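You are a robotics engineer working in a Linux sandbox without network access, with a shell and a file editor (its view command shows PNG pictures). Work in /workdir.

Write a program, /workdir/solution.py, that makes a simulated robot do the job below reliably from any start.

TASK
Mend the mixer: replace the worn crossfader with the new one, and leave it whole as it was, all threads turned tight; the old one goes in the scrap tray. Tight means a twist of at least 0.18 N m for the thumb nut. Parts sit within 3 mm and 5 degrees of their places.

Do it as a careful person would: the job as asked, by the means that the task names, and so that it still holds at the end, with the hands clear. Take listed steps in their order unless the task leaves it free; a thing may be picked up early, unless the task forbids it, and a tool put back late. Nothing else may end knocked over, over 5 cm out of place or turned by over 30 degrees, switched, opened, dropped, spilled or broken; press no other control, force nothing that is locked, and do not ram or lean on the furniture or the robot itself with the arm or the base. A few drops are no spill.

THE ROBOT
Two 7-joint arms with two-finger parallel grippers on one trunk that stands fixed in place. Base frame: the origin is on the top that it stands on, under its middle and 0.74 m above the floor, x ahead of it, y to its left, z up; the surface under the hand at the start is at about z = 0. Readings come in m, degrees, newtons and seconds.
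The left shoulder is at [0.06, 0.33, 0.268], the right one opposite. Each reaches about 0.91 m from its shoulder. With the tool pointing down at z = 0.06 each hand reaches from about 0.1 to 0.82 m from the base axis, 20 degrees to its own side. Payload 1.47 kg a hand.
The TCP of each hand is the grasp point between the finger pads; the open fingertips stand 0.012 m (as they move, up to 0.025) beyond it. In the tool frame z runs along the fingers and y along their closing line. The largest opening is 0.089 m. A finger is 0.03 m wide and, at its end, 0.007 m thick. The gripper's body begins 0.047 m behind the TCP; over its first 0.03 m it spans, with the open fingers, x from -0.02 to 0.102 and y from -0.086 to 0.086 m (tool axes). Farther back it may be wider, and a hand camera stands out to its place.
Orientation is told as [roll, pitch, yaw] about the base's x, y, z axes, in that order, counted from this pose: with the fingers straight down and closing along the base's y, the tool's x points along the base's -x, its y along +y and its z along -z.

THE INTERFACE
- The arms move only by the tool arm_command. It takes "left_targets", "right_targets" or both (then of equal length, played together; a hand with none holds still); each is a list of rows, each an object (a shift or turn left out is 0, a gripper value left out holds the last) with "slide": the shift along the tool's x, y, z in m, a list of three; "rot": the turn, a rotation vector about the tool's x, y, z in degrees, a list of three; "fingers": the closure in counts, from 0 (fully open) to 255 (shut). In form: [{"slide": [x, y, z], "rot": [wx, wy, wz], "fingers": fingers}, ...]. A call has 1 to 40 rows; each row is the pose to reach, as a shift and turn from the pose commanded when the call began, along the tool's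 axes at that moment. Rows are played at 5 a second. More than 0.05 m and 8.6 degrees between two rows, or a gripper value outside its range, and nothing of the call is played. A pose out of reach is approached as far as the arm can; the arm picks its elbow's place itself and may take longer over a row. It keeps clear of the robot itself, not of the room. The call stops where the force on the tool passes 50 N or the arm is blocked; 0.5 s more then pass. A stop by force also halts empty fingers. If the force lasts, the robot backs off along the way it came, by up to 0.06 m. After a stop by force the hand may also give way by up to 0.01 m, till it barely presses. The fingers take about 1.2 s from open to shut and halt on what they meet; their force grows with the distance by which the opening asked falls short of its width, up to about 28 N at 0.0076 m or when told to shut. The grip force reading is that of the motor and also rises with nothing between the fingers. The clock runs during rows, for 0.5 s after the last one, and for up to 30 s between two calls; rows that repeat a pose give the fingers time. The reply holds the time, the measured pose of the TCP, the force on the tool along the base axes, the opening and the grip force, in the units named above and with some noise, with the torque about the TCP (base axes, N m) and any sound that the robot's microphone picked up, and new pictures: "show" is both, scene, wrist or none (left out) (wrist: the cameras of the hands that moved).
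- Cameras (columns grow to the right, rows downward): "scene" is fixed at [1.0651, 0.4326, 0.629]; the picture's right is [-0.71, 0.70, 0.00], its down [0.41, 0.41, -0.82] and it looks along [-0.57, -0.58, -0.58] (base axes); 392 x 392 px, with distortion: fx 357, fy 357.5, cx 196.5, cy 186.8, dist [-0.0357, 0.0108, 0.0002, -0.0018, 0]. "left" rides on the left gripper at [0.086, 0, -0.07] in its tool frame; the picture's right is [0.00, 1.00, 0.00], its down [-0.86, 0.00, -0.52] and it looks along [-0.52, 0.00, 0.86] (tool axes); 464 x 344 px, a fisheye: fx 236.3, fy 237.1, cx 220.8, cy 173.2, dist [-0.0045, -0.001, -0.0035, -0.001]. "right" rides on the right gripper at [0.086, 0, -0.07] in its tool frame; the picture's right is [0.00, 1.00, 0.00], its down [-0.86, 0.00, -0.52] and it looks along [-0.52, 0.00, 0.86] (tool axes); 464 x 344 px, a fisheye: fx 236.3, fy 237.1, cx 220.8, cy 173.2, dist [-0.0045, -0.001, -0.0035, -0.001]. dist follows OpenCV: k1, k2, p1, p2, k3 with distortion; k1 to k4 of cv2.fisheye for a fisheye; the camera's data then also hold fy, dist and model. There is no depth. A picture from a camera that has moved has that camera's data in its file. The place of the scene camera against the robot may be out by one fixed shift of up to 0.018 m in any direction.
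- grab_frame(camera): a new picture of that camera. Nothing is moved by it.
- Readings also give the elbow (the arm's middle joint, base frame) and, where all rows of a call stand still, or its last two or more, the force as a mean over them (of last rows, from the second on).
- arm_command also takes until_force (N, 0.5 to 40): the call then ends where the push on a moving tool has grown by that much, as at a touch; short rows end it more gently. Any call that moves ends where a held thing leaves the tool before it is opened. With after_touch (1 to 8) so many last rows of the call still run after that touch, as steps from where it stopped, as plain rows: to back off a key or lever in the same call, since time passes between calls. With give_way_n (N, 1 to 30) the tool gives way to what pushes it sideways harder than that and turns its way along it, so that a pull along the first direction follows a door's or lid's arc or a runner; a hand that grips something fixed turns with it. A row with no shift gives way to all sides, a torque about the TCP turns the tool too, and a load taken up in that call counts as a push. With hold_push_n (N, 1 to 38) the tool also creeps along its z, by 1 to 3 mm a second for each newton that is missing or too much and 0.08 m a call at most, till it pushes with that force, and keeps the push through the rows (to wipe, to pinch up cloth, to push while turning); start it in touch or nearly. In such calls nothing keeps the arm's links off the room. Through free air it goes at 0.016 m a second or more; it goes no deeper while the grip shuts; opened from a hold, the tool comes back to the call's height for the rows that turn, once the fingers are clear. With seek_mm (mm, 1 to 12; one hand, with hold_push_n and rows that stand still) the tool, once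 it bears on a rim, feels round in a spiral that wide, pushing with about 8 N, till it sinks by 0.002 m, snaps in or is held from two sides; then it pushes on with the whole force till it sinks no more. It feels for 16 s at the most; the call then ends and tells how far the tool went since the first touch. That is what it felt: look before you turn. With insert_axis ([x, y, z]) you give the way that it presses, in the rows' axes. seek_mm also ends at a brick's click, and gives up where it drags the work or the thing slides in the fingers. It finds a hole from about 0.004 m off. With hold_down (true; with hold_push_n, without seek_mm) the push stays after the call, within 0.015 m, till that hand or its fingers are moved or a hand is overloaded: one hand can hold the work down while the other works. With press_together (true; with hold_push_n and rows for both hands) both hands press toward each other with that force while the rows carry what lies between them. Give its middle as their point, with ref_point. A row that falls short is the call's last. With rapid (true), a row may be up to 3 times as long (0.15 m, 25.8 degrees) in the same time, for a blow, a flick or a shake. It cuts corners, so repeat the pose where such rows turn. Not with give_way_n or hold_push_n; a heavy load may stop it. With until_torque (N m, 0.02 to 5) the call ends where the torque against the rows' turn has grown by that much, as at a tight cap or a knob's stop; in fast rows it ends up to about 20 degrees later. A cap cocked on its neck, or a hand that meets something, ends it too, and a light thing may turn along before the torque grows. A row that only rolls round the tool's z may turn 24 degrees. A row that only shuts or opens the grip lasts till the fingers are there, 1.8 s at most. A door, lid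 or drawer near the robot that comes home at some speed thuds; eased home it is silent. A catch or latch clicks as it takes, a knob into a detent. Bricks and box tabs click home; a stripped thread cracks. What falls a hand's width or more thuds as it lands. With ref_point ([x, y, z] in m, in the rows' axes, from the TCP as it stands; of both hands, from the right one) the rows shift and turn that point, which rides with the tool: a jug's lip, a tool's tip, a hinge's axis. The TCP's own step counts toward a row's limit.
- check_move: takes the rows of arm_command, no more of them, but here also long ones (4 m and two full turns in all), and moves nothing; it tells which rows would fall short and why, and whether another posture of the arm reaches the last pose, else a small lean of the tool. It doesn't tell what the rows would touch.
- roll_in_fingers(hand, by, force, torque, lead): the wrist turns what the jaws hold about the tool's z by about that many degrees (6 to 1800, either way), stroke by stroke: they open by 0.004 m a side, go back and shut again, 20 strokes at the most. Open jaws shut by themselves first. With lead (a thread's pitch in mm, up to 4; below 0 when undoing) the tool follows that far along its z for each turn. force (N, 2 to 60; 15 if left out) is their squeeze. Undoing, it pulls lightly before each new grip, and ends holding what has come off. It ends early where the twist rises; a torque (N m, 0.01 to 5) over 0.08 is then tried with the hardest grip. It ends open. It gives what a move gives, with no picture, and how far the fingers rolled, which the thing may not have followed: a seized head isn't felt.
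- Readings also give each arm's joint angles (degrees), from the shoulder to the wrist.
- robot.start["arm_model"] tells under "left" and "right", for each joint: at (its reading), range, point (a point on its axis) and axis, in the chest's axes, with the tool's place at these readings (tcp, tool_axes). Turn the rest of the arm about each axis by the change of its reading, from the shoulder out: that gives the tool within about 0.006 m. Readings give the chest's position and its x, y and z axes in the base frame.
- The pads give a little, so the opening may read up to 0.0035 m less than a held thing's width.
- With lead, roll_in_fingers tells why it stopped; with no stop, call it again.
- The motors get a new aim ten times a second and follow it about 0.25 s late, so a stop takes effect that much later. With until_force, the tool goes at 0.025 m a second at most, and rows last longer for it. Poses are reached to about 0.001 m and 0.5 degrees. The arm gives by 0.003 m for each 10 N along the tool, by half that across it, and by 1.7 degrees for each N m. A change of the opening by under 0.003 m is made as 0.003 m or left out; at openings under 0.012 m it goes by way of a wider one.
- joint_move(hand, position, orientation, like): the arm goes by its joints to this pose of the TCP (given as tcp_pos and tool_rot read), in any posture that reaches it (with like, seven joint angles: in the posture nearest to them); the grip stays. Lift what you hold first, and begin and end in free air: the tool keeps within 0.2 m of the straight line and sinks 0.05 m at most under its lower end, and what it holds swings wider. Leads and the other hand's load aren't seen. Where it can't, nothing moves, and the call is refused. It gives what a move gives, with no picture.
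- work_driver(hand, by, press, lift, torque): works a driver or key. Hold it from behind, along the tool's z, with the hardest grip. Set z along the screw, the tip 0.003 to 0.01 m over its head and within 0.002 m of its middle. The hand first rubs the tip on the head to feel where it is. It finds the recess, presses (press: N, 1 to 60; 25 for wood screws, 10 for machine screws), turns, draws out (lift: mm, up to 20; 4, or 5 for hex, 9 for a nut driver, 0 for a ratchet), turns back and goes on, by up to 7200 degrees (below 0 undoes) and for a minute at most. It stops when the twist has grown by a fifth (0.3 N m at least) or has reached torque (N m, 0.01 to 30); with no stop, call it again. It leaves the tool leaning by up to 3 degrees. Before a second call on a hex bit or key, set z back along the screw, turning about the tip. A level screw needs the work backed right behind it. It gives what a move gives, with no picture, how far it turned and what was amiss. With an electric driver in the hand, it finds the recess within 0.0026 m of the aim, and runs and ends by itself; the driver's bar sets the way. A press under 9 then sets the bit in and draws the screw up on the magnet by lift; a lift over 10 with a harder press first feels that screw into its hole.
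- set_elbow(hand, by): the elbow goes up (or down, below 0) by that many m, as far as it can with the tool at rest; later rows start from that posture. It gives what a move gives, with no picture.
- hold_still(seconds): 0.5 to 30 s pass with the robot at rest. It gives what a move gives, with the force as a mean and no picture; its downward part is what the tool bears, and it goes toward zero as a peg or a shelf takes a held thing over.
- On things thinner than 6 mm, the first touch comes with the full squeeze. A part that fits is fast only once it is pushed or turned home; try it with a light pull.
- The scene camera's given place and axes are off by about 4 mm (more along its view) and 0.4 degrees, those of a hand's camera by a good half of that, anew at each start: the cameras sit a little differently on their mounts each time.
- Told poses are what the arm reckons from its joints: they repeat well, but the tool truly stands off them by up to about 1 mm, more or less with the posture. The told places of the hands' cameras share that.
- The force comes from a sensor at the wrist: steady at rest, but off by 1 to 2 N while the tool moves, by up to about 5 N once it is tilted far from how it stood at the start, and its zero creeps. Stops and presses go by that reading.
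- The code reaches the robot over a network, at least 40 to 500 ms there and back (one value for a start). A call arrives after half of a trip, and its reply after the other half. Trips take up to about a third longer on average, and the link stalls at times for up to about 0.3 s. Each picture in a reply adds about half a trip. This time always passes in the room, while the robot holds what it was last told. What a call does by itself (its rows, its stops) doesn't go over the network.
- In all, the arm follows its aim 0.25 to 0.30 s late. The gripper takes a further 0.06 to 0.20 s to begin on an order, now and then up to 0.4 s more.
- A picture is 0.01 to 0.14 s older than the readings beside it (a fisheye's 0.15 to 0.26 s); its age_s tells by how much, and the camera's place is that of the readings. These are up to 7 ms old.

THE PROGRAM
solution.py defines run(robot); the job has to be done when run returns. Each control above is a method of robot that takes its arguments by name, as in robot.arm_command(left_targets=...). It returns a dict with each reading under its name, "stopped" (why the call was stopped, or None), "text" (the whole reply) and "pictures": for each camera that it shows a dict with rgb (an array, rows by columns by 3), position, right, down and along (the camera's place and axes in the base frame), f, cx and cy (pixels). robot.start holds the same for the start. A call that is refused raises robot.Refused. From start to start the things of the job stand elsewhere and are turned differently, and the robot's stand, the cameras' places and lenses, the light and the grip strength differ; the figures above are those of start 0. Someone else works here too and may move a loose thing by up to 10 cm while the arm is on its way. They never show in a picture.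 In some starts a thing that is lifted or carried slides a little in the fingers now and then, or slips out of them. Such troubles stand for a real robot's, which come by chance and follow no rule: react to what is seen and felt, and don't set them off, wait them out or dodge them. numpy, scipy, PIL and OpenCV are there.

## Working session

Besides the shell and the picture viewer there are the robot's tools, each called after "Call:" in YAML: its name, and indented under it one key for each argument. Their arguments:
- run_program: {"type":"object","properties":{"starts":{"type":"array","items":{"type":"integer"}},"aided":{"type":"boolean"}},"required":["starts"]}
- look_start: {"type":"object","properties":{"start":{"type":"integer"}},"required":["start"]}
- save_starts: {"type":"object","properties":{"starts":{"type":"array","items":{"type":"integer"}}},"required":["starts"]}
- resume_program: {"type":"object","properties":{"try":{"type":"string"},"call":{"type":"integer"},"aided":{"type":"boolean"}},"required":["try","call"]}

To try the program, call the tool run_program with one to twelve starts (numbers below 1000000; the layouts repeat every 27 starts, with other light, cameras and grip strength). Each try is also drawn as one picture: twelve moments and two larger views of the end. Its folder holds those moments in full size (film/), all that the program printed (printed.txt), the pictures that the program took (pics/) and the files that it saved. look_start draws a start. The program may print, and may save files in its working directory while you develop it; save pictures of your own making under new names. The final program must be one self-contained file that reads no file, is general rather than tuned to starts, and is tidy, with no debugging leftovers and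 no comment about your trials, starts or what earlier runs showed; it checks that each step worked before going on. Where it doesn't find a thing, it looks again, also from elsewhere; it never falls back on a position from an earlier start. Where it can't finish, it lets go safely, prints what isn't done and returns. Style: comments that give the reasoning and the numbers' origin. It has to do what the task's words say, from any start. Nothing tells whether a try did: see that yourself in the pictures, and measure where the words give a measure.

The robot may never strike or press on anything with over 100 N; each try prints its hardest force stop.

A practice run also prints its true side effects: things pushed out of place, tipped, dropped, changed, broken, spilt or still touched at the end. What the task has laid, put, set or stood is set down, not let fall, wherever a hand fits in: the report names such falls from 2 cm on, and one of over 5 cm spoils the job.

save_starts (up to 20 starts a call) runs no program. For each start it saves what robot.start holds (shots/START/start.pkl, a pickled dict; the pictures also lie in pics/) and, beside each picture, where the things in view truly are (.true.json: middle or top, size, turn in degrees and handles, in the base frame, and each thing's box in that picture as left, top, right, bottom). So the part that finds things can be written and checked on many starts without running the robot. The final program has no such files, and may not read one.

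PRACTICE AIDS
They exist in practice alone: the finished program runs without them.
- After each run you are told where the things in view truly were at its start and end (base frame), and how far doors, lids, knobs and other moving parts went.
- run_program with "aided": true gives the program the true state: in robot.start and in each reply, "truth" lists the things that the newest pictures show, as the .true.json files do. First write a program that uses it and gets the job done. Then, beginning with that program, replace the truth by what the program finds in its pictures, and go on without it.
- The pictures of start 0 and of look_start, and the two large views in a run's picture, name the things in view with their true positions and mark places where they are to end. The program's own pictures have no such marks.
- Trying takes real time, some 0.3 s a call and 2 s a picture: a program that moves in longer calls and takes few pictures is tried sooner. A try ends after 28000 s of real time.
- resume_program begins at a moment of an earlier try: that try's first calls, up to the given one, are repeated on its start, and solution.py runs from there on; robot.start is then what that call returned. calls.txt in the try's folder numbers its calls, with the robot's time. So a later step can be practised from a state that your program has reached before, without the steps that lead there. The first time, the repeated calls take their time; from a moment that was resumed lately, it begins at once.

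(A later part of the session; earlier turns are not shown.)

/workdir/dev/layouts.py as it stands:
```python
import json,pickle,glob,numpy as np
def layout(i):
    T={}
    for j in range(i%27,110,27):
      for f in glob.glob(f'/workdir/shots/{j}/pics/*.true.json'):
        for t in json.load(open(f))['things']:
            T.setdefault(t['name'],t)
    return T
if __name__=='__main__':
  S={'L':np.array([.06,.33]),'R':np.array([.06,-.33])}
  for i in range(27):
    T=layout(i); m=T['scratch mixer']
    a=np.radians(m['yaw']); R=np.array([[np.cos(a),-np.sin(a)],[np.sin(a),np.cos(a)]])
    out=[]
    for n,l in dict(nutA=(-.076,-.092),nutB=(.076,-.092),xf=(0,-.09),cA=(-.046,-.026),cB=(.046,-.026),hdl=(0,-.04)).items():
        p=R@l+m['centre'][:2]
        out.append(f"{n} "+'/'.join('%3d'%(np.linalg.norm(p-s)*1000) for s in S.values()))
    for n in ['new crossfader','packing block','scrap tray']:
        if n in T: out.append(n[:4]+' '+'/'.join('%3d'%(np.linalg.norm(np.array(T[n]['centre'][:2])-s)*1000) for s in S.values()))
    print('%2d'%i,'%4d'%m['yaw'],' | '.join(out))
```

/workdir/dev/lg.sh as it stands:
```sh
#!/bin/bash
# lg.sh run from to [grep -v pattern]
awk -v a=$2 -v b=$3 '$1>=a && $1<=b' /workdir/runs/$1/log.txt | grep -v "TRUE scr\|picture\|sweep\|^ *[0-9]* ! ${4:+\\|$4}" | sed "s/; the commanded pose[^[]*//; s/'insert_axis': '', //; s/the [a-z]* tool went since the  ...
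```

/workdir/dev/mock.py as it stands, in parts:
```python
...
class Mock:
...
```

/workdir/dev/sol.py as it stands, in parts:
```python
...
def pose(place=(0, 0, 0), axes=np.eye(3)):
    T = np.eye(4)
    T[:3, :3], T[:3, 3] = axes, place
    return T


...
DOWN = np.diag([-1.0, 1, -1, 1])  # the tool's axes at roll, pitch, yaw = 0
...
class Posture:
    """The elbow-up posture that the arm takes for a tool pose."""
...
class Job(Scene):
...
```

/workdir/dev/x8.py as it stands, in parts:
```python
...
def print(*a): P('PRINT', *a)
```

```bash
cd /workdir && cat dev/src/b_robot_model.py dev/src/e_arm.py && cat dev/mock.py dev/sub.py
```

```text
# ------------------------------------------------------------------ the robot's body

SHOULDER = {'left': np.array([60, 330, 268.0]), 'right': np.array([60, -330, 268.0])}
DOWN = np.diag([-1.0, 1, -1, 1])  # the tool's axes at roll, pitch, yaw = 0
CAMERA = np.array([86, 0, -70.0])  # the hand camera in the tool frame
OPEN = 88.7
# Link lengths, from robot.start["arm_model"].
UPPER_ARM, FOREARM, WRIST_OFFSET, WRIST_TO_TCP = 297.7, 351.2, 76, 247
FOLDED, REACH = 138, 632  # shoulder to wrist; near its ends, 125 and 649, the arm follows poorly
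SPIN = 140  # the last joint turns further, but then the arm swings its elbow out


def tip_length(opening):
    """How far the fingertips stand beyond the TCP: they swing forward as they close."""
    return np.interp(opening, [0, 12, 23, 33, 47, 68, OPEN],
                     [24.8, 25.6, 25.8, 25.2, 23.8, 19.9, 12.8])


@lru_cache(None)
def gripper_shape(opening):
    """The hand in its tool frame. All but the fingers' ends carry a pad for safety."""
    tip, y = tip_length(opening), opening / 2
    knuckle = max(58, y + 38)
    parts = [box((-20, 20), (-knuckle, knuckle), (-50, -85), pad=4, spacing=22),
             box((-12, 12), (-22, 22), (-80, -140), pad=30, spacing=30),
             box((70, 102), (-17, 17), (-52, -88), pad=5, spacing=20),
             box((30, 80), (-12, 12), (-85, -125), pad=8, spacing=25),
             rod(Z * -150, Z * -WRIST_TO_TCP, 50)]
    for side in (-1, 1):
        parts += [box((-15, 15), (side * y, side * (y + 7)), (tip, tip - 20), spacing=7.5),
                  box((-15, 15), (side * y, side * (y + 14)), (tip - 20, tip - 40), spacing=10),
                  box((-15, 15), (side * (y + 4), side * (y + 28)), (tip - 42, -50), pad=3)]
    return union(parts)


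class Posture:
    """The elbow-up posture that the arm takes for a tool pose."""

    def __init__(self, side, T):
        self.T, self.shoulder, z = T, SHOULDER[side], T[:3, 2]
        self.flange = T[:3, 3] - WRIST_TO_TCP * z
        back = self.shoulder - self.flange
        for _ in range(4):  # the wrist's offset points back along the forearm
            offset = unit(back - z * (back @ z))
            self.wrist = self.flange + WRIST_OFFSET * offset
            self.stretch = norm(self.wrist - self.shoulder)
            line = (self.wrist - self.shoulder) / self.stretch
            up = unit(Z - line * line[2])
            along = (UPPER_ARM ** 2 + self.stretch ** 2 - FOREARM ** 2) / (2 * self.stretch)
            self.elbow = (self.shoulder + along * line
                          + np.sqrt(max(UPPER_ARM ** 2 - along ** 2, 0)) * up)
            forearm = unit(self.elbow - self.wrist)
            # The forearm's axis passes the elbow 77.5 mm to the outside.
            back = 0.975 * forearm + 0.221 * unit(up - forearm * (up @ forearm))
        self.spin = np.degrees(np.arctan2(-back @ T[:3, 1], -back @ T[:3, 0]))
        self.bend = angle(-back, z)  # near 0 the wrist is singular
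        # By check_move, the robot keeps these parts of a hand this far from the other shoulder.
        keep = (self.flange, 200), (apply(T, CAMERA), 180), (T[:3, 3], 215)
        rooms = [np.hypot(x - self.shoulder[0], y + self.shoulder[1]) - far for (x, y, _), far in keep]
        # A wrist that gets over or behind its own shoulder winds the first joint up to its stop.
        x, y, z = self.wrist - self.shoulder
        self.room = min(*rooms, x + abs(y) / 2 - max(z, 0) / 5 - 20)

    def possible(self, slack=0):
        return (FOLDED - slack < self.stretch < REACH + slack and abs(self.spin) < SPIN + 2 * slack
                and 22 - slack < self.bend < 150 and self.room > -slack)

    def effort(self):
        """A cost that favours an upright tool, a bent arm and a centred last joint."""
        return (angle(self.T[:3, 2], -Z) + max(self.stretch - 600, 260 - self.stretch, 0) / 5
                + (self.spin / 50) ** 2)

    def shape(self, opening, elbow=None):
        """The elbow is 245 mm broad, and drifts sideways by 30 mm more than it leans back."""
        elbow = self.elbow if elbow is None else elbow
        ahead = unit((self.wrist - self.shoulder) * (1, 1, 0))
        across = (100 + max((self.shoulder - elbow) @ ahead, 0)) * ahead[[1, 0, 2]] * (1, -1, 0)
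        return union([gripper_shape(round(opening)).moved(self.T), rod(self.flange, self.wrist, 50),
                      rod(self.wrist, elbow, 52), rod(elbow - across, elbow + across, 52),
                      rod(elbow, (elbow + self.shoulder) / 2, 56)])


def tool_axes(yaw, tilt=0):
    """Fingers down, then tilted about their closing line; a tilt above 0 lifts the camera."""
    return turn(Z, yaw) @ turn(Y, tilt) @ DOWN


# The arms' columns, and the pole with its clamp that stands between them.
STAND = union([rod(s * (1, 1, 0), s, 65) for s in SHOULDER.values()]
              + [rod((0, 0, 0), (-130, 0, 700), 30), box((-90, 60), (-35, 35), (0, 70), pad=5)])


# -------------------------------------------------------------------------- one arm

SHUT = 0
ROW_TURN, ROW_ROLL = 8.3, 23.5  # just under what one row may turn, and roll about the fingers


class Slipped(Trouble):
    """What the hand held is gone."""


def line(A, B, step, twist=None):
    """Poses from A (left out) to B, a row apart. twist picks the way round the tool's z."""
    axis = np.cross(A[:3, 2], B[:3, 2])
    swing = unit(axis) * angle(A[:3, 2], B[:3, 2])
    roll = yaw_of(inv(turn(swing) @ A) @ B)
    if twist is not None:
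        roll += 360 * round((twist - roll) / 360)
    n = int(max(apart(A, B) / step, np.hypot(roll, norm(swing)) / ROW_TURN)) + 1
    return [pose(A[:3, 3] + (B[:3, 3] - A[:3, 3]) * f, (turn(swing, f) @ A @ turn(Z, roll * f))[:3, :3])
            for f in np.arange(1, n + 1) / n]


def sweep_yaws(start, end, step):
    """A row may roll far only if it does nothing else, so the yaws begin at the start."""
    return np.linspace(start, end, int(abs(end - start) / step) + 2)


class Arm:
    """An arm's last readings, the pose it was last told, and what it holds."""

    def __init__(self, robot, side):
        self.robot, self.side, self.sign = robot, side, 1 if side == 'left' else -1
        self.heard = ''
        self.read(robot.start)
        self.tare()
        self.aim = self.T
        self.unreachable = []
        self.held = self.grip = None
        self.mount, self.calibrated, self.pressing = np.eye(4), False, False

    def read(self, reply):
        def reading(name):
            return np.array(reply[f'{self.side}_{name}'], float)

        axes = Rotation.from_euler('xyz', reading('tool_rot'), degrees=True).as_matrix()
        self.T = pose(1000 * reading('tcp_pos'), axes) @ DOWN
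        self.force, self.torque = reading('wrist_force'), reading('ft_torque')
        self.width, self.elbow = 1000 * float(reading('gripper_width')), 1000 * reading('elbow')
        self.joints = reading('joint angles')
        self.heard += str(reply.get('heard') or '')

    def tare(self):
        """To be called in free air: the sensor's zero creeps, and changes with the tool's tilt."""
        self.zero_force, self.zero_torque, self.heard = self.force, self.torque, ''

    @property
    def load(self):
        return self.force - self.zero_force

    def twist(self, point):
        """The torque about the upright through a point, which a tilted tool's TCP lies beside."""
        return (self.torque - self.zero_torque + np.cross(self.T[:3, 3] - point, self.load) / 1000)[2]

    def posture(self, T):
        return Posture(self.side, T)

    def reaches(self, T, slack=0):
        return self.posture(T).possible(slack) and not any(
            apart(T, U) < 70 and norm(rotvec(inv(T) @ U)) < 40 for U in self.unreachable)

    def rows(self, steps):
        """Rows for tool poses; a number among them asks for that opening of the fingers."""
        rows, shift, spin = [], np.zeros(3), np.zeros(3)
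        for step in steps:
            row = {}
            if np.ndim(step):
                step = inv(self.aim) @ step
                shift, before, spin = step[:3, 3], spin, rotvec(step)
                if norm(spin - before) > 180:  # carry on past half a turn
                    spin = spin - 360 * unit(spin)
            else:
                row['fingers'] = round(255 * (1 - step / OPEN))
            rows.append({'slide': (shift / 1000).tolist(), 'rot': spin.tolist(), **row})
        return rows

    def spaced(self, steps):
        """The steps, with poses put in wherever one would be more than a row from the last."""
        last = self.aim
        for step in steps:
            if np.ndim(step):
                spin = rotvec(inv(last) @ step)
                rolls = apart(last, step) < 1.9 and norm(spin[:2]) < 2 and norm(spin) < 24
                yield from [step] if rolls else line(last, step, 45)
                last = step
            else:
                yield step

    def play(self, steps, **options):
        """Runs the steps and tells whether they were stopped or fell far short."""
        steps = list(self.spaced(steps))
        for first in range(0, len(steps), 40):
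            part = steps[first:first + 40]
            reply = self.robot.arm_command(**{f'{self.side}_targets': self.rows(part)}, **options)
            self.read(reply)
            self.aim = ([self.aim] + [step for step in part if np.ndim(step)])[-1]
            # Rows count from the pose last told, which the robot changes when it stops or
            # yields. Where nothing bends the arm, that pose is the one it stands at.
            short = apart(self.aim, self.T) * (norm(self.force) < 4)
            if reply['stopped'] or short > 3:
                self.aim = self.T
            if self.held:
                self.held.T = self.T @ inv(self.grip.tool)
                if self.width < self.grip.width - 5:
                    raise Slipped(f'the {self.held.name} slipped from the fingers')
            if reply['stopped'] or short > 15:
                return True
        return False

    def move(self, T, step=20, **options):
        return self.play(line(self.aim, T, step), **options)

    def settle(self, T):
        """Moves to T and takes up what the joints' play leaves over."""
        self.move(T)
        if apart(self.T, T) > 0.7:
            self.aim = self.T
            self.move(T)

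    def lower(self, T, beyond, force):
        """Feels down to T and a little beyond; gives the touch's height above T, or None."""
        self.tare()
        near = raised(T, min(4, self.aim[2, 3] - T[2, 3]))
        path = line(self.aim, near, 5) + line(near, raised(T, -beyond), 2)
        return self.T[2, 3] - T[2, 3] if self.play(path, until_force=force) else None

    def bear(self, force):
        """Pushes straight down with that force (pulls, below 0), or until something gives.

        The arm bends like a spring of 1.2 to 3.3 N a millimetre, and in doing so also pushes
        sideways, which would cock a part in its seat. Both are corrected step by step.
        """
        start = self.T
        for _ in range(14):
            excess = self.load - force * Z
            sags = force < 0 and apart(self.T, self.aim) > 19  # the shoulder can lift no more
            if norm(excess) < 2.5 or apart(self.T, start) > 8 or sags:
                return
            self.move(pose(np.clip(excess * (0.2, 0.2, 0.4), -5, 5)) @ self.aim, 3)

    def draw(self, force):
        """Pulls straight up with that force and tells whether the held part came free.

        At full reach the shoulder gives out at 19 N; then a jerk adds the arm's inertia.
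        """
        start = self.T
        self.bear(-force)
        if self.load[2] > 4 - force:
            for jerk in (22, 27, 32):
                if self.load[2] < -6:
                    self.move(start, 10)
                    self.play([raised(start, jerk)] * 2)
        return self.load[2] > -6 and self.T[2, 3] > start[2, 3] + 3

    def seek(self, force):
        """Feels round for the hole and presses straight down, however the tool is tilted."""
        self.play([self.aim] * 5, hold_push_n=force, seek_mm=4, insert_axis=(-self.aim[2, :3]).tolist())
        self.bear(0)
        self.aim = self.T

    def tug(self):
        """Pulls lightly and tells whether the held part stays: 4 mm of give are 4 to 6 N."""
        before = self.force[2]
        for _ in range(2):
            self.play([raised(self.aim, 4)] * 2)
            if not 1.5 < before - self.force[2] < 4.5:  # else it is in doubt, and pulls further
                break
        return before - self.force[2] >= 4.5

    def let_go(self, back=30):
        opening = self.grip.opening if self.grip else min(self.width + 14, OPEN)
        self.held = self.grip = None
        self.play([opening])
        clear = backed(self.T, back)
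        for _ in range(3):
            if apart(self.T, clear) > 4:
                self.move(clear, 12)

    def lift_elbow(self):
        """The elbow drifts outward as the hand moves; the planning takes it to be up."""
        by = self.posture(self.T).elbow[2] - self.elbow[2]
        if by > 6:
            self.read(self.robot.set_elbow(hand=self.side, by=by / 1000))

    def unwind(self, beyond):
        """Sets the shoulder straight, if its first joint is that far off. For free air only.

        While the upper arm stands upright, the first and third joints turn against each
        other; once one of them is near its stop, the arm has lost some of its reach.
        """
        x, y, _ = self.posture(self.T).wrist - SHOULDER[self.side]
        facing = -self.sign * np.degrees(np.arctan2(y, x))
        if abs(self.joints[0] - facing) > beyond:
            angles = Rotation.from_matrix((self.aim @ DOWN)[:3, :3]).as_euler('xyz', degrees=True)
            with suppress(self.robot.Refused):
                self.read(self.robot.joint_move(
                    hand=self.side, position=(self.aim[:3, 3] / 1000).tolist(),
                    orientation=angles.tolist(), like=[float(facing), 0, 0, *self.joints[3:].tolist()]))

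    def follow(self, path, wall):
        """Plays a long way in pieces and tells whether it was stopped.

        The elbow drifts by up to 25 mm a row, so the nearer the wall, the shorter the pieces.
        """
        while path:
            self.lift_elbow()
            count = int(np.clip((wall - abs(self.elbow[1]) - 125) / 25, 2, 10))
            if self.play(path[:count]):
                return True
            path = path[count:]
        self.lift_elbow()
        return False

    def shape(self):
        body = Posture(self.side, self.T).shape(self.width, self.elbow)
        return body + self.held.shape.moved(self.held.T) if self.held else body
"""Kinematic stand-in for the robot: checks the planning on every layout without the simulator."""
import sys; sys.path.insert(0,'/workdir/dev')
from off import *
import sol, traceback
class Mock:
    class Refused(Exception): pass
    def __init__(s,n):
        s.start,s.views=start_views(n); s.start=dict(s.start); s.r=dict(s.start); s.T={h:tool(s.start,h) for h in SHOULDER}; s.t=0; s.job=None; s.tz=0; s.calls=0
    def reply(s,h,stopped=None,**kw):
        T=s.T[h]; P=Posture(h,T); r=s.r
        r.update({h+'_tcp_pos':T[:3,3]/1000,h+'_tool_rot':Rotation.from_matrix((T@DOWN)[:3,:3]).as_euler('xyz',degrees=True),h+'_elbow':P.elbow/1000,h+'_joint angles':[0]*6+[P.spin*(1 if h=='left' else -1)]})
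        s.calls+=1; return {**r,'stopped':stopped,**kw}
    def joint_move(s,hand,**k): return s.reply(hand)
    def set_elbow(s,hand,by): return s.reply(hand)
    def arm_command(s,left_targets=None,right_targets=None,**o):
        h='left' if left_targets else 'right'; rows=left_targets or right_targets; assert len(rows)<=40
        T0=prev=s.T[h]; s.t+=.8
        for r in rows:
            T=T0@pose(np.multiply(r['slide'],1000))@turn(r['rot']); w=rotvec(inv(prev)@T)
            assert apart(T,prev)<=50 and (norm(w)<=8.6 or (norm(w[:2])<.1 and norm(w)<=24)),(apart(T,prev),w)
            s.t+=max(.2,apart(T,prev)/25 if 'until_force' in o else 0); prev=T
            if 'fingers' in r: s.r[h+'_gripper_width']=max(OPEN*(1-r['fingers']/255),s.stop.get(h,0) if r['fingers']==255 else 0)/1000; s.t+=.6
        s.T[h]=prev; return s.reply(h,heard='snap' if 'hold_push_n' in o else None)
def trial(n,verbose=False):
    L=layout(n); rob=Mock(n); rob.stop={}; job=Job(rob); notes=[]; t0=time.time()
    def survey():
        job.leaflet=tpose(L['leaflet']); job.set_mixer(tpose(L['scratch mixer'])); job.tray=tpose(L['scrap tray'])
        job.block=sweep(rob.views,BLOCK_PATTERN,(500,0),600,6,np.arange(0,180,10),things=job.things())[0][1]
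        t=L['new crossfader']; job.new.T=pose(np.multiply(t['centre'],1000)*(1,1,0)+Z*9)@turn(Z,t['yaw'])@turn(X,90)@pose(Z*-6); job.overviews=list(rob.views)
        
        for arm in job.arms.values(): arm.move(pose((max(arm.aim[0,3],480),np.clip(arm.aim[1,3],-420,420),380),arm.aim[:3,:3]),40)
        job.overview(0); job.overview(1); job.overview(2); a=job.nearest(apply(job.mixer,(*SOCKET,0))); job.calibrate(a); job.calibrate(job.other(a)); job.overviews=list(rob.views)
    job.survey=survey; job.view=lambda *a:None
    job.find_mixer=lambda v,r,**k:(job.mixer,np.eye(4)); job.fit_mixer=lambda v,T,**k:(job.mixer,1,99,np.eye(4)); job.check_hold=lambda a:None
    job.recognise=lambda part,v,st,*a:(1,part.T); job.locate_tray=lambda arm:job.look(arm,job.tray[:3,3],250)
    g0=job.grasp
    def grasp(arm,grip,part,T=None):
        rob.stop[arm.side]=grip.width; notes.append(f'{arm.side[0].upper()}{grip.tilt or ""}'+('e' if grip.width==76 else 'x' if grip.width==40.5 else '')); return g0(arm,grip,part,T)
    job.grasp=grasp
    def lower(arm,T,beyond,force):
        if arm.held in job.nuts and T[2,3]>70: T=raised(T,4.8)
        arm.move(T,5,until_force=3); return 0
    Arm.lower=lower
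    Arm.tug=lambda arm:state['on']; Arm.bear=lambda arm,f:None; Arm.draw=lambda arm,f:True; Arm.seek=lambda arm,f:setattr(arm,'heard','snap'); state={'on':False}; so=job.screw_on
    def screw_on(n): state['on']=True; so(n)
    job.screw_on=screw_on; ng=job.nut_grips
    def nut_grip(n):
        r=ng(n); a,g=r[0]; job.nut_tilt=g.tilt; lo,hi=job.stroke(a,g,n); notes.append(f"<{hi-lo}>"); return r
    job.nut_grips=nut_grip
    tn=job.turn_nut
    def turn_nut(arm,grip,nut,a,b,*r,**k):
        y=tn(arm,grip,nut,a,b,*r,**k)
        if b<a and nut.undone<0: arm.torque=Z*.4
        else: arm.torque=Z*0
        return y
    job.turn_nut=turn_nut; h0=job.hold_down
    def hold(helper,T):
        rob.stop[helper.side]=0
        h0(helper,T)
        notes.append(f'h{angle(helper.aim[:3,2],-Z):.0f}s{helper.posture(T).stretch:.0f}(%d,%d)'%tuple(apply(inv(job.mixer)@T,(0,0,25))[:2].round()))
    pp=job.plan_pull
    def plan_pull(part):
        r=pp(part)
        if r[2] is None and part is not job.plate: notes.append('NOHELP')
        return r
    job.plan_pull=plan_pull
    job.hold_down=hold; ho=job.hand_over
    def hand(g,u): a=ho(g,u); notes.append('@%d,%d,%d'%tuple(a.held.T[:3,3])); return a
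    job.hand_over=hand
    r0=job.route
    def route(arm,goal):
        p=r0(arm,goal)
        if p and max(T[2,3] for T in p)>max(goal[2,3],arm.aim[2,3],300)+20: notes.append('^%d%s'%(max(T[2,3] for T in p),'*' if arm.held else ''))
        return p
    job.route=route
    try:
        job.survey()
        for name,step,part in job.steps(): notes.append('|'); step(part)
        job.finish(); res='ok'
    except Exception as e:
        res=f'FAIL {type(e).__name__} {e}'
        if verbose or not isinstance(e,(Trouble,GiveUp)): traceback.print_exc(limit=-4)
    print(n,res,f'{rob.t:.0f}s cpu {time.time()-t0:.0f}',' '.join(x for x in notes if x).replace(' | ','|'),flush=True)
    return job
if __name__=='__main__':
    from multiprocessing import Pool
    ns=[int(a) for a in sys.argv[1:]] or [i for i in range(27) if i!=17]
    if len(ns)==1: trial(ns[0],True)
    else:
        with Pool(2) as p: 
            class _N:
                pass
            def f(n): trial(n)
            import os
        pid=os.fork()
        for n in ns[pid>0::2]: trial(n)
        if pid: os.wait()
def sub(f,a,b,n=1):
    f='/workdir/dev/src/'+{'a':'a_geometry','b':'b_robot_model','c':'c_vision','d':'d_things','e':'e_arm','f':'f_scene','g':'g_job'}[f]+'.py'
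    s=open(f).read(); assert s.count(a)==n,(f,a,s.count(a)); open(f,'w').write(s.replace(a,b))
def between(f,a,b,new):
    f='/workdir/dev/src/'+{'a':'a_geometry','b':'b_robot_model','c':'c_vision','d':'d_things','e':'e_arm','f':'f_scene','g':'g_job'}[f]+'.py'
    s=open(f).read(); i=s.index(a); j=s.index(b,i) if b else len(s); open(f,'w').write(s[:i]+new+s[j:])
```

```bash
cd /workdir && diff -rq dev/src dev/bak/src046; ls runs 2>/dev/null | tail -5; ls; cat dev/ev.py | head -40; nproc
```

```text
046_start334
046_start338
046_start342
046_start346
046_start349
dev
pics
runs
shots
solution.py
start0
v
"""Condensed recovery log: inspections with the truth, grasps, drags."""
import sys,re
run,lo,hi=sys.argv[1],int(sys.argv[2]),int(sys.argv[3]); tr=[]; last=None; view=None; fresh=True
for l in open(f'/workdir/runs/{run}/log.txt'):
    try: t=int(l[:5].split()[0])
    except Exception: continue
    if not lo<=t<=hi: continue
    l=re.sub(r'\s+',' ',l.strip()).replace('channel fader cap','K').replace('crossfader cap','R').replace('thumb nut','N').replace('-0.00','0').replace('0.00','0').replace('1.00','1')
    l=re.sub(r'(\d{2,})\.\d\b',r'\1',l)
    if ' view ' in l: view=l.split()[2]
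    if 'recognise' in l: tr=[]
    if 'TRUE' in l and 'mixer' not in l: tr.append(l.split('TRUE ')[1])
    if 'inspected' in l:
        print(l.replace('inspected','v'+str(view)),('| '+' ; '.join(tr)) if tr!=last and tr else ''); last=tr or last
    elif any(k in l for k in ('> grasp','dragging','PRINT','RESULT','INJECT','> overview','parking')) or ('candidates' in l and 'candidates 60' not in l): print(l[:150])
2
```

```bash
cd /workdir && ls runs | grep 046; python3 dev/ev.py 046_start324 0 99999 | tail -40; grep -n "" runs/046_start324/printed.txt | tail -20
```

```text
046_start324
046_start327
046_start333
046_start334
046_start338
046_start342
046_start346
046_start349
1250 > overview 2
1287 v112 0 None 
1305 v113 0 None 
1309 RESULT FAIL R the R is not to be found
1318 v114 0 None | N (575 480 8) 67 0 ; N (590 213 82) 144 0
1322 candidates 250
1322 > overview 0
1358 v120 1.12 (574 480 7.5) yaw -0.9 up (0 0 1) 
1358 > grasp left grip(w25 (0.0 0.0 20) z(0 0 -1)) N
1382 INJECT drop N (534 107 111) yaw -0.8 up (0 0 1) on mixer (59 27 112)
1390 PRINT Trying again: the N slipped from the fingers
1399 v122 0.69 (562 132 82) yaw 19 up (0 0 -1) | N (562 131 82) -172 180 ; N (590 213 82) 144 0
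1411 candidates 250 (560 132 75) (598 248 75) (562 120 75) (670 40 75) (558 -22 75)
1422 v125 1.01 (561 131 82) yaw -4.6 up (0 0 -1) 
1422 > grasp left grip(w25 (-5.8 3.4 -24) z(0.46 -0.26 0.85)) N
1443 parking left N grip(w25 (-6.5 3.7 -25) z(0.46 -0.26 0.85)) (610 520 19) yaw -156 up (-0.86 0.50 -0.10) cpu 1.7
1479 v127 1.07 (616 491 10) yaw 44 up (0 0.62 0.79) | N (617 492 10) -77 38 ; N (590 213 82) 144 0
1479 > grasp left grip(w25 (0.0 6.7 24) z(0 -0.53 -0.85)) N
1500 parking left N grip(w25 (0.0 6.9 25) z(0 -0.53 -0.85)) (610 500 7.5) yaw 164 up (0 0 1) cpu 0.0
1514 RESULT ok N
1518 v128 0.93 (608 499 7.5) yaw 164 up (0 0 1) | N (610 500 8) 50 0 ; N (590 213 82) 144 0
1518 > grasp left grip(w25 (0.0 0.0 20) z(0 0 -1)) N
1537 INJECT drop N (636 -5.0 113) yaw 164 up (-0.01 0 1) on mixer (-89 57 113)
1544 PRINT Trying again: the N slipped from the fingers
1548 v129 0.38 (671 37 87) yaw 55 up (0 -1 0) | N (637 -5 113) 50 0 ; N (590 213 82) 144 0
1553 candidates 250 (716 -97 0) (574 -137 0) (638 53 75) (626 63 75)
1575 v132 1.14 (714 -98 7.5) yaw 15 up (0 0 -1) 
1582 v133 1.22 (714 -98 7.5) yaw 16 up (0 0 -1) 
1582 > grasp right grip(w25 (-3.4 5.8 -24) z(0.26 -0.46 0.85)) N
1592 parking right N grip(w25 (-3.3 5.7 -24) z(0.26 -0.46 0.85)) (670 -110 20) yaw -161 up (-0.50 0.86 -0.10) cpu 0.0
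1625 v135 0.85 (670 -114 12) yaw 15 up (0 -1 0) | N (671 -114 13) -165 90 ; N (590 213 82) 144 0
1625 > grasp right grip(w15 (0.0 15 0.0) z(0 -1 0)) N
1643 parking right N grip(w15 (0.1 15 0.0) z(0 -1 0)) (670 -180 12) yaw -104 up (0 1 0) cpu 1.0
1672 v136 1.04 (671 -178 12) yaw -102 up (0 1 0) | N (670 -179 12) -105 90 ; N (590 213 82) 144 0
1672 > grasp left grip(w25 (-0.0 19 13) z(0 -0.85 -0.53)) N
1681 parking left N grip(w25 (-0.0 19 12) z(0 -0.85 -0.53)) (470 -160 14) yaw -10 up (0 0.10 0.99) cpu 1.7
1721 v138 1.10 (469 -161 7.5) yaw -3.0 up (0 0 1) | N (471 -161 8) -83 0 ; N (592 215 82) 143 0
1721 > grasp right grip(w25 (0.0 0.0 20) z(0 0 -1)) N
1736 parking right N grip(w25 (0.5 0.3 20) z(0 0 -1)) (510 -110 7.5) yaw -3.1 up (0 0 1) cpu 0.0
1744 RESULT ok N
1:black:FAIL@507 red:FAIL@1309 brass:ok1/205s brass:ok1/230s
```

```bash
cd /workdir && python3 dev/ev.py 046_start324 0 520 | tail -40; dev/lg.sh 046_start324 330 510 | cut -c1-220 | tail -60
```

```text
14 > overview 0
69 parking left fader plate grip(w10 (0.0 24 34) z(0 0 -1)) (680 350 1.5) yaw 143 up (0 0 1) cpu 0.9
131 > grasp left grip(w22 (0.0 0.0 19) z(0 0 -1)) R
144 parking left R grip(w22 (-0.0 -0.1 20) z(0 0 -1)) (550 440 8.5) yaw -125 up (0 0 1) cpu 0.6
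204 > grasp left grip(w14 (0.0 0.0 19) z(0 0 -1)) K
215 parking left K grip(w14 (-0.1 0.0 19) z(0 0 -1)) (590 480 8.5) yaw 144 up (0 0 1) cpu 1.3
230 > grasp_nut N
250 > grasp left grip(w25 (0.0 0.0 20) z(0 0 -1)) N (713 123 82) yaw 23 up (0 0 1)
337 parking left N grip(w25 (0.0 0.0 20) z(0 0 -1)) (660 510 7.5) yaw -66 up (0 0 1) cpu 0.9
358 v17 1.23 (592 478 8.5) yaw 144 up (0 0 1) | K (651 88 86) 144 0 ; K (593 479 9) 144 0
358 > grasp left grip(w22 (0.0 0.0 19) z(0 0 -1)) K
374 INJECT drop K (538 199 111) yaw 144 up (0 0 1) on mixer (110 -51 112)
381 PRINT Trying again: the K slipped from the fingers
392 v19 0.28 (575 241 11) yaw -132 up (1 0 0) | K (651 88 86) 144 0 ; K (467 308 7) -30 90
403 candidates 250 (467 310 0) (585 258 0) (467 322 0) (455 310 0)
423 v22 0.91 (466 308 7.0) yaw 149 up (0 1 0) 
423 > grasp left grip(w22 (-0.0 25 13) z(0 -0.85 -0.53)) K
441 parking left K grip(w22 (-0.0 24 13) z(0 -0.85 -0.53)) (720 480 13) yaw 149 up (0 0.10 0.99) cpu 1.6
476 v24 0.82 (718 479 8.5) yaw 149 up (0 0 -1) | K (651 88 86) 144 0 ; K (719 478 9) -31 180
476 > grasp left grip(w22 (0.0 -13 -23) z(0 0.53 0.85)) K
492 parking left K grip(w22 (0.0 -13 -23) z(0 0.53 0.85)) (720 480 13) yaw -106 up (0 -0.99 -0.10) cpu 0.1
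502 PRINT Trying again: the left hand did not get where it was sent
502 parking left K grip(w22 (0.0 -13 -23) z(0 0.53 0.85)) None cpu 2.0
502 parking left K grip(w22 (0.0 -13 -23) z(0 0.53 0.85)) None cpu 2.0
507 RESULT FAIL K there is no room for the K
517 v25 1.02 (550 438 8.5) yaw -126 up (0 0 1) | R (552 440 9) 144 0
517 > grasp left grip(w14 (0.0 0.0 19) z(0 0 -1)) R
 463 TRUE channel fader cap (651 88 86) 144.0 0
 463 TRUE channel fader cap (719 478 9) -31.0 180
 463 recognise channel fader cap 24 starts 0.49 (710.9 483.2 8.5) yaw 143.6 up (0.00 0.00 -1.00)
 463 TRUE channel fader cap (651 88 86) 144.0 0
 463 TRUE channel fader cap (719 478 9) -31.0 180
 467 #221 l 2r (703.8 494.2 75.8) (0 -0 133) F(-0.1 -0.1 0.0) Tz 0.00 w36.4 j7 -53 EL431 
 468 #222 l set_elbow (703.5 494.2 75.4) (0 -0 133) F(-0.1 -0.3 -0.1) Tz 0.00 w36.4 j7 -55 EL422 {'by': (0.00626839002971002)} 
 469 #223 l 2r (709.8 496.2 75.5) (-0 -0 116) F(-0.1 -0.3 0.1) Tz -0.01 w36.4 j7 -70 EL427 
 470 #224 l 2r (715.4 497.1 74.8) (0 -0 100) F(0.1 -0.2 0.2) Tz 0.00 w36.4 j7 -85 EL431 
 472 #225 l set_elbow (715.4 496.4 75.3) (0 -0 100) F(-0.2 -0.3 0.0) Tz 0.00 w36.4 j7 -86 EL426 {'by': (0.006588989948304402)} 
 473 #226 l 2r (721.2 498.4 75.1) (-0 -0 84) F(-0.2 -0.4 -0.2) Tz 0.00 w36.4 j7 -102 EL430 
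 474 #227 l set_elbow (721.3 498.3 75.3) (-0 -0 84) F(-0.1 -0.5 -0.2) Tz 0.00 w36.4 j7 -103 EL425 {'by': (0.00609458051447325)} 
 475 #228 l 2r (726.3 499.3 75.2) (0 -0 68) F(0.0 -0.4 0.0) Tz -0.01 w36.4 j7 -119 EL429 
 476 #229 l 1r (729.8 499.4 76.0) (-0 -0 60) F(0.1 -0.2 0.1) Tz 0.01 w36.4 j7 -126 EL430 
 476 view 24 left
 476 recognise channel fader cap 0 starts 0.00 None
 476 TRUE channel fader cap (651 88 86) 144.0 0
 476 TRUE channel fader cap (719 478 9) -31.0 180
 476 candidates 60 (718 481 0) (707 483 0) (729 480 0) (718 470 0)
 476 recognise channel fader cap 24 starts 0.82 (718.6 479.0 8.5) yaw 149.0 up (0.00 0.00 -1.00)
 476 TRUE channel fader cap (651 88 86) 144.0 0
 476 TRUE channel fader cap (719 478 9) -31.0 180
 476 recognise channel fader cap 24 starts 0.35 (705.8 483.4 8.5) yaw 142.7 up (0.00 0.00 -1.00)
 476 TRUE channel fader cap (651 88 86) 144.0 0
 476 TRUE channel fader cap (719 478 9) -31.0 180
 476 recognise channel fader cap 24 starts 0.38 (724.2 480.0 8.5) yaw 59.1 up (0.00 0.00 -1.00)
 476 TRUE channel fader cap (651 88 86) 144.0 0
 476 TRUE channel fader cap (719 478 9) -31.0 180
 476 recognise channel fader cap 24 starts 0.56 (709.9 476.6 8.5) yaw -29.9 up (0.00 0.00 -1.00)
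 476 TRUE channel fader cap (651 88 86) 144.0 0
 476 TRUE channel fader cap (719 478 9) -31.0 180
 476 inspected 0.82 (718.6 479.0 8.5) yaw 149.0 up (0.00 0.00 -1.00)
 476 > grasp left grip(w22 (0.0 -13.7 -23.8) z(-0.00 0.53 0.85)) channel fader cap
 484 #231 l 2r (715.3 476.1 75.9) (-0 -16 59) F(-0.4 0.3 -0.4) Tz -0.03 w36.4 j7 -111 EL402 
 486 #232 l 3r (701.5 451.5 75.9) (-0 -32 58) F(-0.9 0.7 -0.8) Tz -0.10 w36.4 j7 -87 
 487 #233 l 1r (701.8 451.6 61.6) (-0 -32 59) F(-0.8 0.7 -0.7) Tz -0.10 w36.4 j7 -86 
 489 #234 l 7r (711.5 467.6 32.4) (0 -32 58) F(-1.1 0.7 -0.7) Tz -0.11 w36.4 j7 -85 {'until_force': 6} 
 491 #235 l 1r (711.4 467.4 32.2) (0 -32 58) F(-1.0 0.8 -0.5) Tz -0.10 w21.9 j7 -85 
 491 grasped grip(w22 (0.0 -13.6 -23.7) z(-0.00 0.53 0.85))
 492 #236 l 3r (710.8 467.1 57.0) (0 -32 59) F(-1.1 0.7 -0.9) Tz -0.11 w21.9 j7 -88 
 492 parking left channel fader cap grip(w22 (0.0 -13.6 -23.7) z(-0.00 0.53 0.85)) (720.0 480.0 13.2) yaw -106.4 up (0.00 -0.99 -0.10) cpu 0.1
 492 > set_down left (720.0 480.0 13.2) yaw -106.4 up (0.00 -0.99 -0.10)
 494 #237 l 5r (706.7 473.9 57.2) (-29 -14 95) F(-1.7 0.5 -1.1) Tz -0.10 w21.9 j7 -57 
 496 #238 l 4r (704.1 477.0 56.7) (-36 12 114) F(-2.1 0.6 -1.4) Tz -0.09 w21.9 j7 -45 EL416 
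 497 #239 l 3r (701.4 480.5 57.6) (-30 33 128) F(-2.5 0.2 -1.2) Tz 0.00 w21.9 j7 -38 EL472 
 498 #240 l set_elbow (701.3 481.2 57.6) (-30 32 128) F(-2.3 0.8 -1.1) Tz -0.07 w21.9 j7 -38 EL472 {'by': (0.011324645926372057)} 
 500 #241 l 2r (704.0 474.7 64.3) (-20 45 141) F(0.4 0.8 1.8) Tz -0.10 w21.9 j7 -33 EL515 row 2: the arm was blocked (forearm on something outside)[('the left forearm leant on something, up 
 500 > recover
 502 #242 l 4r (700.0 477.4 63.5) (-19 44 142) F(-3.9 3.8 -4.1) Tz -0.19 w21.9 j7 -33 EL515 row 3: the arm was blocked (forearm on something outside)[('the left forearm leant on something, u
 502 PRINT Trying again: the left hand did not get where it was sent
 502 > put_aside channel fader cap
 502 > park left
 502 parking left channel fader cap grip(w22 (0.0 -13.6 -23.7) z(-0.00 0.53 0.85)) None cpu 2.0
 502 parking left channel fader cap grip(w22 (0.0 -13.6 -23.7) z(-0.00 0.53 0.85)) None cpu 2.0
 502 > recover
 507 #243 l 4r (700.3 477.0 93.3) (-19 44 142) F(-2.8 0.8 -1.4) Tz -0.01 w21.9 j7 -32 EL513 [('the left forearm leant on something, up to 23 N', ''), ('hardest press of base, trunk or arm so
 507 RESULT FAIL channel fader cap there is no room for the channel fader cap
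 507 > fetch crossfader cap
 507 > find crossfader cap left (550.9 441.1 28.1) yaw 54.1 up (0.00 0.00 -1.00)
 507 > inspect crossfader cap left (550.9 441.1 8.5) (550.9 441.1 28.1) yaw 54.1 up (0.00 0.00 -1.00) 21
```

```bash
cd /workdir && cat > dev/t_wall.py <<'E'
import sys; sys.path.insert(0,'/workdir/dev')
from off import *
import mock
for n in range(0,27):
    rob=mock.Mock(n); job=Job(rob); print(n,job.walls,end='; ')
print()
for p,e in (((704.0,474.7,64.3),(-20,45,141)),((701.4,480.5,57.6),(-30,33,128))):
    T=pose(p,Rotation.from_euler('xyz',e,degrees=True).as_matrix())@DOWN
    P=Posture('left',T); print(P.flange.round(),P.wrist.round(),P.elbow.round(),P.stretch,P.bend,P.spin)
E
OMP_NUM_THREADS=1 python3 dev/t_wall.py; grep -n "#241\|#242" runs/046_start324/log.txt | cut -c1-600
```

```text
0 {'left': np.int64(620), 'right': np.int64(970)}; 1 {'left': np.int64(720), 'right': np.int64(890)}; 2 {'left': np.int64(820), 'right': np.int64(770)}; 3 {'left': np.int64(730), 'right': np.int64(880)}; 4 {'left': np.int64(620), 'right': np.int64(980)}; 5 {'left': np.int64(720), 'right': np.int64(880)}; 6 {'left': np.int64(720), 'right': np.int64(880)}; 7 {'left': np.int64(530), 'right': np.int64(1060)}; 8 {'left': np.int64(720), 'right': np.int64(860)}; 9 {'left': np.int64(730), 'right': np.int64(870)}; 10 {'left': np.int64(610), 'right': np.int64(980)}; 11 {'left': np.int64(730), 'right': np.int64(870)}; 12 {'left': np.int64(720), 'right': np.int64(870)}; 13 {'left': np.int64(720), 'right': np.int64(880)}; 14 {'left': np.int64(730), 'right': np.int64(880)}; 15 {'left': np.int64(710), 'right': np.int64(870)}; 16 {'left': np.int64(720), 'right': np.int64(850)}; 17 {'left': np.int64(820), 'right': np.int64(770)}; 18 {'left': np.int64(720), 'right': np.int64(870)}; 19 {'left':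 np.int64(630), 'right': np.int64(970)}; 20 {'left': np.int64(730), 'right': np.int64(870)}; 21 {'left': np.int64(620), 'right': np.int64(970)}; 22 {'left': np.int64(720), 'right': np.int64(880)}; 23 {'left': np.int64(790), 'right': np.int64(770)}; 24 {'left': np.int64(720), 'right': np.int64(870)}; 25 {'left': np.int64(770), 'right': np.int64(830)}; 26 {'left': np.int64(730), 'right': np.int64(880)}; 
[523. 512. 228.] [547. 452. 268.] [270. 383. 472.] 502.28191269820496 19.35178402744359 -137.72646056968273
[532. 496. 237.] [571. 446. 278.] [280. 380. 463.] 524.2271453188116 12.80297944147068 -124.6514925176223
453: 500     #241 l 2r (704.0 474.7 64.3) (-20 45 141) F(0.4 0.8 1.8) Tz -0.10 w21.9 j7 -33  EL515  row 2: the arm was blocked (forearm on something outside); the commanded pose is now the measured one [('the left forearm leant on something, up to 49 N', ''), ('hardest press of base, trunk or arm so far', '40 N'), ('stops so far', 1)]
458: 502     #242 l 4r (700.0 477.4 63.5) (-19 44 142) F(-3.9 3.8 -4.1) Tz -0.19 w21.9 j7 -33  EL515  row 3: the arm was blocked (forearm on something outside); the commanded pose is now the measured one [('the left forearm leant on something, up to 37 N', ''), ('hardest press of base, trunk or arm so far', '40 N'), ('stops so far', 2)]
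```

```bash
cd /workdir && dev/lg.sh 046_start342 2100 2215 | grep -v "TRUE\|recognise" | cut -c1-230 | tail -60; grep -n "tray" runs/046_start342/log.txt | cut -c1-200 | sed -n '1,12p;$p'
```

```text
2108 candidates 60 (539 101 75) (546 143 75) (490 159 75)
2108 inspected 0.39 (533.2 100.3 82.0) yaw -10.7 up (-0.00 1.00 0.00)
2108 > inspect channel fader cap right (530.0 -102.0 14.0) None 28
2116 #864 l 10r (523.9 203.6 379.6) (0 -0 -115) F(0.6 -0.5 0.2) Tz -0.07 w88.9 j7 80 
2118 #865 l 8r (481.4 501.1 379.4) (0 0 180) F(0.3 -0.4 -0.3) Tz -0.04 w88.9 j7 -21 
2122 #866 r 10r (522.0 -102.1 380.2) (0 0 -180) F(-0.8 0.5 -0.4) Tz 0.00 w88.9 j7 25 
2126 #867 r 9r (523.0 -102.2 71.5) (0 0 -180) F(-0.7 0.7 -0.3) Tz -0.01 w88.9 j7 21 
2126 view 146 right
2126 candidates 60 (514 -112 0) (516 -126 0) (516 -141 0) (515 -152 0) (577 -154 4)
2126 inspected 0.00 None
2126 > overview 2
2133 #869 l 9r (570.6 161.2 380.3) (0 22 170) F(0.0 -0.8 0.2) Tz -0.01 w88.9 j7 11 
2133 view 147 left
2137 #871 r 10r (537.7 -119.8 379.7) (-1 7 -176) F(-0.9 0.4 -0.2) Tz -0.01 w88.9 j7 20 
2138 #872 r 2r (569.2 -158.8 380.1) (0 22 -170) F(-0.8 0.5 0.0) Tz -0.04 w88.9 j7 13 
2138 view 148 right
2138 view 149 scene
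2138 candidates 600 (598 -224 4) (618 -244 0) (568 -328 0) (538 -246 0) (474 142 75)
2138 > inspect channel fader cap right (770.0 -582.0 10.0) None 28
2156 #875 l 9r (482.1 499.9 378.7) (0 0 180) F(0.5 -0.9 0.3) Tz -0.05 w88.9 j7 -21 
2159 #876 r 10r (768.0 -481.0 383.2) (0 45 136) F(-1.0 0.4 0.2) Tz 0.01 w88.9 j7 45 
2163 #877 r 9r (769.9 -482.0 65.1) (0 45 135) F(-0.9 0.3 -0.2) Tz 0.04 w88.9 j7 68 
2164 #878 r set_elbow (769.9 -482.8 65.1) (-0 45 134) F(-0.8 0.3 -0.1) Tz 0.02 w88.9 j7 92 {'by': (0.025913856682876373)} 
2164 view 150 right
2164 candidates 60 (794 -595 0) (791 -581 0) (830 -611 0) (818 -611 0) (796 -606 0)
2169 #880 r set_elbow (769.6 -483.0 64.9) (-0 45 134) F(-1.0 0.5 0.1) Tz 0.04 w88.9 j7 93 {'by': (0.006124874732912474)} 
2172 #881 r 8r (723.0 -523.3 61.8) (-0 45 90) F(-0.5 0.2 0.0) Tz 0.06 w88.9 j7 107 
2172 view 151 right
2172 candidates 60 (766 -604 0) (752 -584 0) (794 -594 0) (755 -595 0) (791 -581 0)
2172 inspected 0.38 (753.6 -590.1 11.0) yaw -143.5 up (1.00 0.00 -0.00)
2172 > inspect channel fader cap right (574.0 -248.0 10.0) None 28
2182 #883 r 10r (576.7 -240.6 65.2) (0 0 90) F(-0.7 0.7 -0.2) Tz 0.02 w88.9 j7 102 
2183 #884 r 1r (574.1 -242.0 67.2) (0 0 90) F(-0.9 0.7 -0.2) Tz 0.00 w88.9 j7 101 
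2183 view 152 right
2183 candidates 60 (540 -241 0) (551 -242 0) (577 -242 0) (565 -241 0)
2183 inspected 0.00 None
2183 > drag channel fader cap
2183 dragging [right, (539.4 -251.8 41.8) yaw -90.0 up (0.26 0.00 -0.97), (-28.7 -69.3 0.0) yaw 0.0]
2189 #886 r 1r (574.1 -241.8 67.1) (0 0 90) F(-0.8 0.7 -0.4) Tz 0.00 w0.0 j7 101 
2191 #887 r 4r (539.6 -251.5 67.0) (-0 15 90) F(-0.5 0.8 -0.4) Tz 0.01 w0.0 j7 119 
2192 #888 r 11r (539.7 -251.8 57.4) (-0 15 90) F(-1.0 0.1 0.7) Tz 0.03 w0.0 j7 119 {'until_force': 3} row 4: TOUCH
2194 #889 r 1r (540.0 -251.8 57.3) (-0 15 90) F(-0.7 0.1 2.2) Tz 0.03 w0.0 j7 119 
2198 #890 r 16r (510.9 -319.6 57.2) (-0 15 90) F(-0.3 1.3 2.9) Tz 0.03 w0.0 j7 114 {'until_force': 12} 
2199 #891 r 3r (510.4 -320.2 80.6) (-0 15 90) F(-1.0 0.3 -0.1) Tz 0.03 w0.0 j7 113 
2199 > find channel fader cap right (511.3 -326.7 32.3) yaw -87.7 up (-0.53 0.00 -0.85)
2199 > inspect channel fader cap right (510.7 -313.0 7.0) (511.3 -326.7 32.3) yaw -87.7 up (-0.53 0.00 -0.85) 21
2202 #892 r 8r (510.1 -299.4 108.0) (0 -32 92) F(-1.2 0.3 -0.4) Tz -0.10 w0.0 j7 52 
2204 #893 r 1r (510.2 -299.5 108.2) (-0 -32 92) F(-1.1 0.4 -0.3) Tz -0.10 w36.1 j7 52 
2204 view 153 right
2204 candidates 60 (508 -308 0) (519 -308 0) (571 -305 0) (556 -306 0) (545 -307 0)
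2204 inspected 0.37 (570.6 -300.8 7.0) yaw 92.5 up (0.00 1.00 0.00)
2211 #895 r 8r (515.6 -414.2 246.0) (-0 -32 92) F(-0.7 0.8 -0.3) Tz -0.06 w36.1 j7 54 
2211 view 154 right
2211 candidates 250 (611 -277 0) (595 -305 0) (601 -155 4) (513 -309 0) (713 -245 0)
2211 > inspect channel fader cap right (610.7 -277.0 10.0) (511.3 -326.7 32.3) yaw -87.7 up (-0.53 0.00 -0.85) 28
2215 #897 r 10r (610.4 -261.5 111.5) (-0 -32 93) F(-0.6 0.3 0.2) Tz -0.06 w36.1 j7 60 
2215 view 155 right
2215 candidates 60 (565 -290 0) (597 -306 0) (586 -307 0) (551 -309 0) (575 -308 0)
2215 inspected 0.39 (561.3 -288.5 8.5) yaw -23.2 up (0.00 0.00 -1.00)
2215 > inspect channel fader cap right (594.7 -305.0 10.0) (511.3 -326.7 32.3) yaw -87.7 up (-0.53 0.00 -0.85) 28
29:  17       TRUE scrap tray (576 -173 15) -86.0 0
29:  17       TRUE scrap tray (576 -173 15) -86.0 0
```

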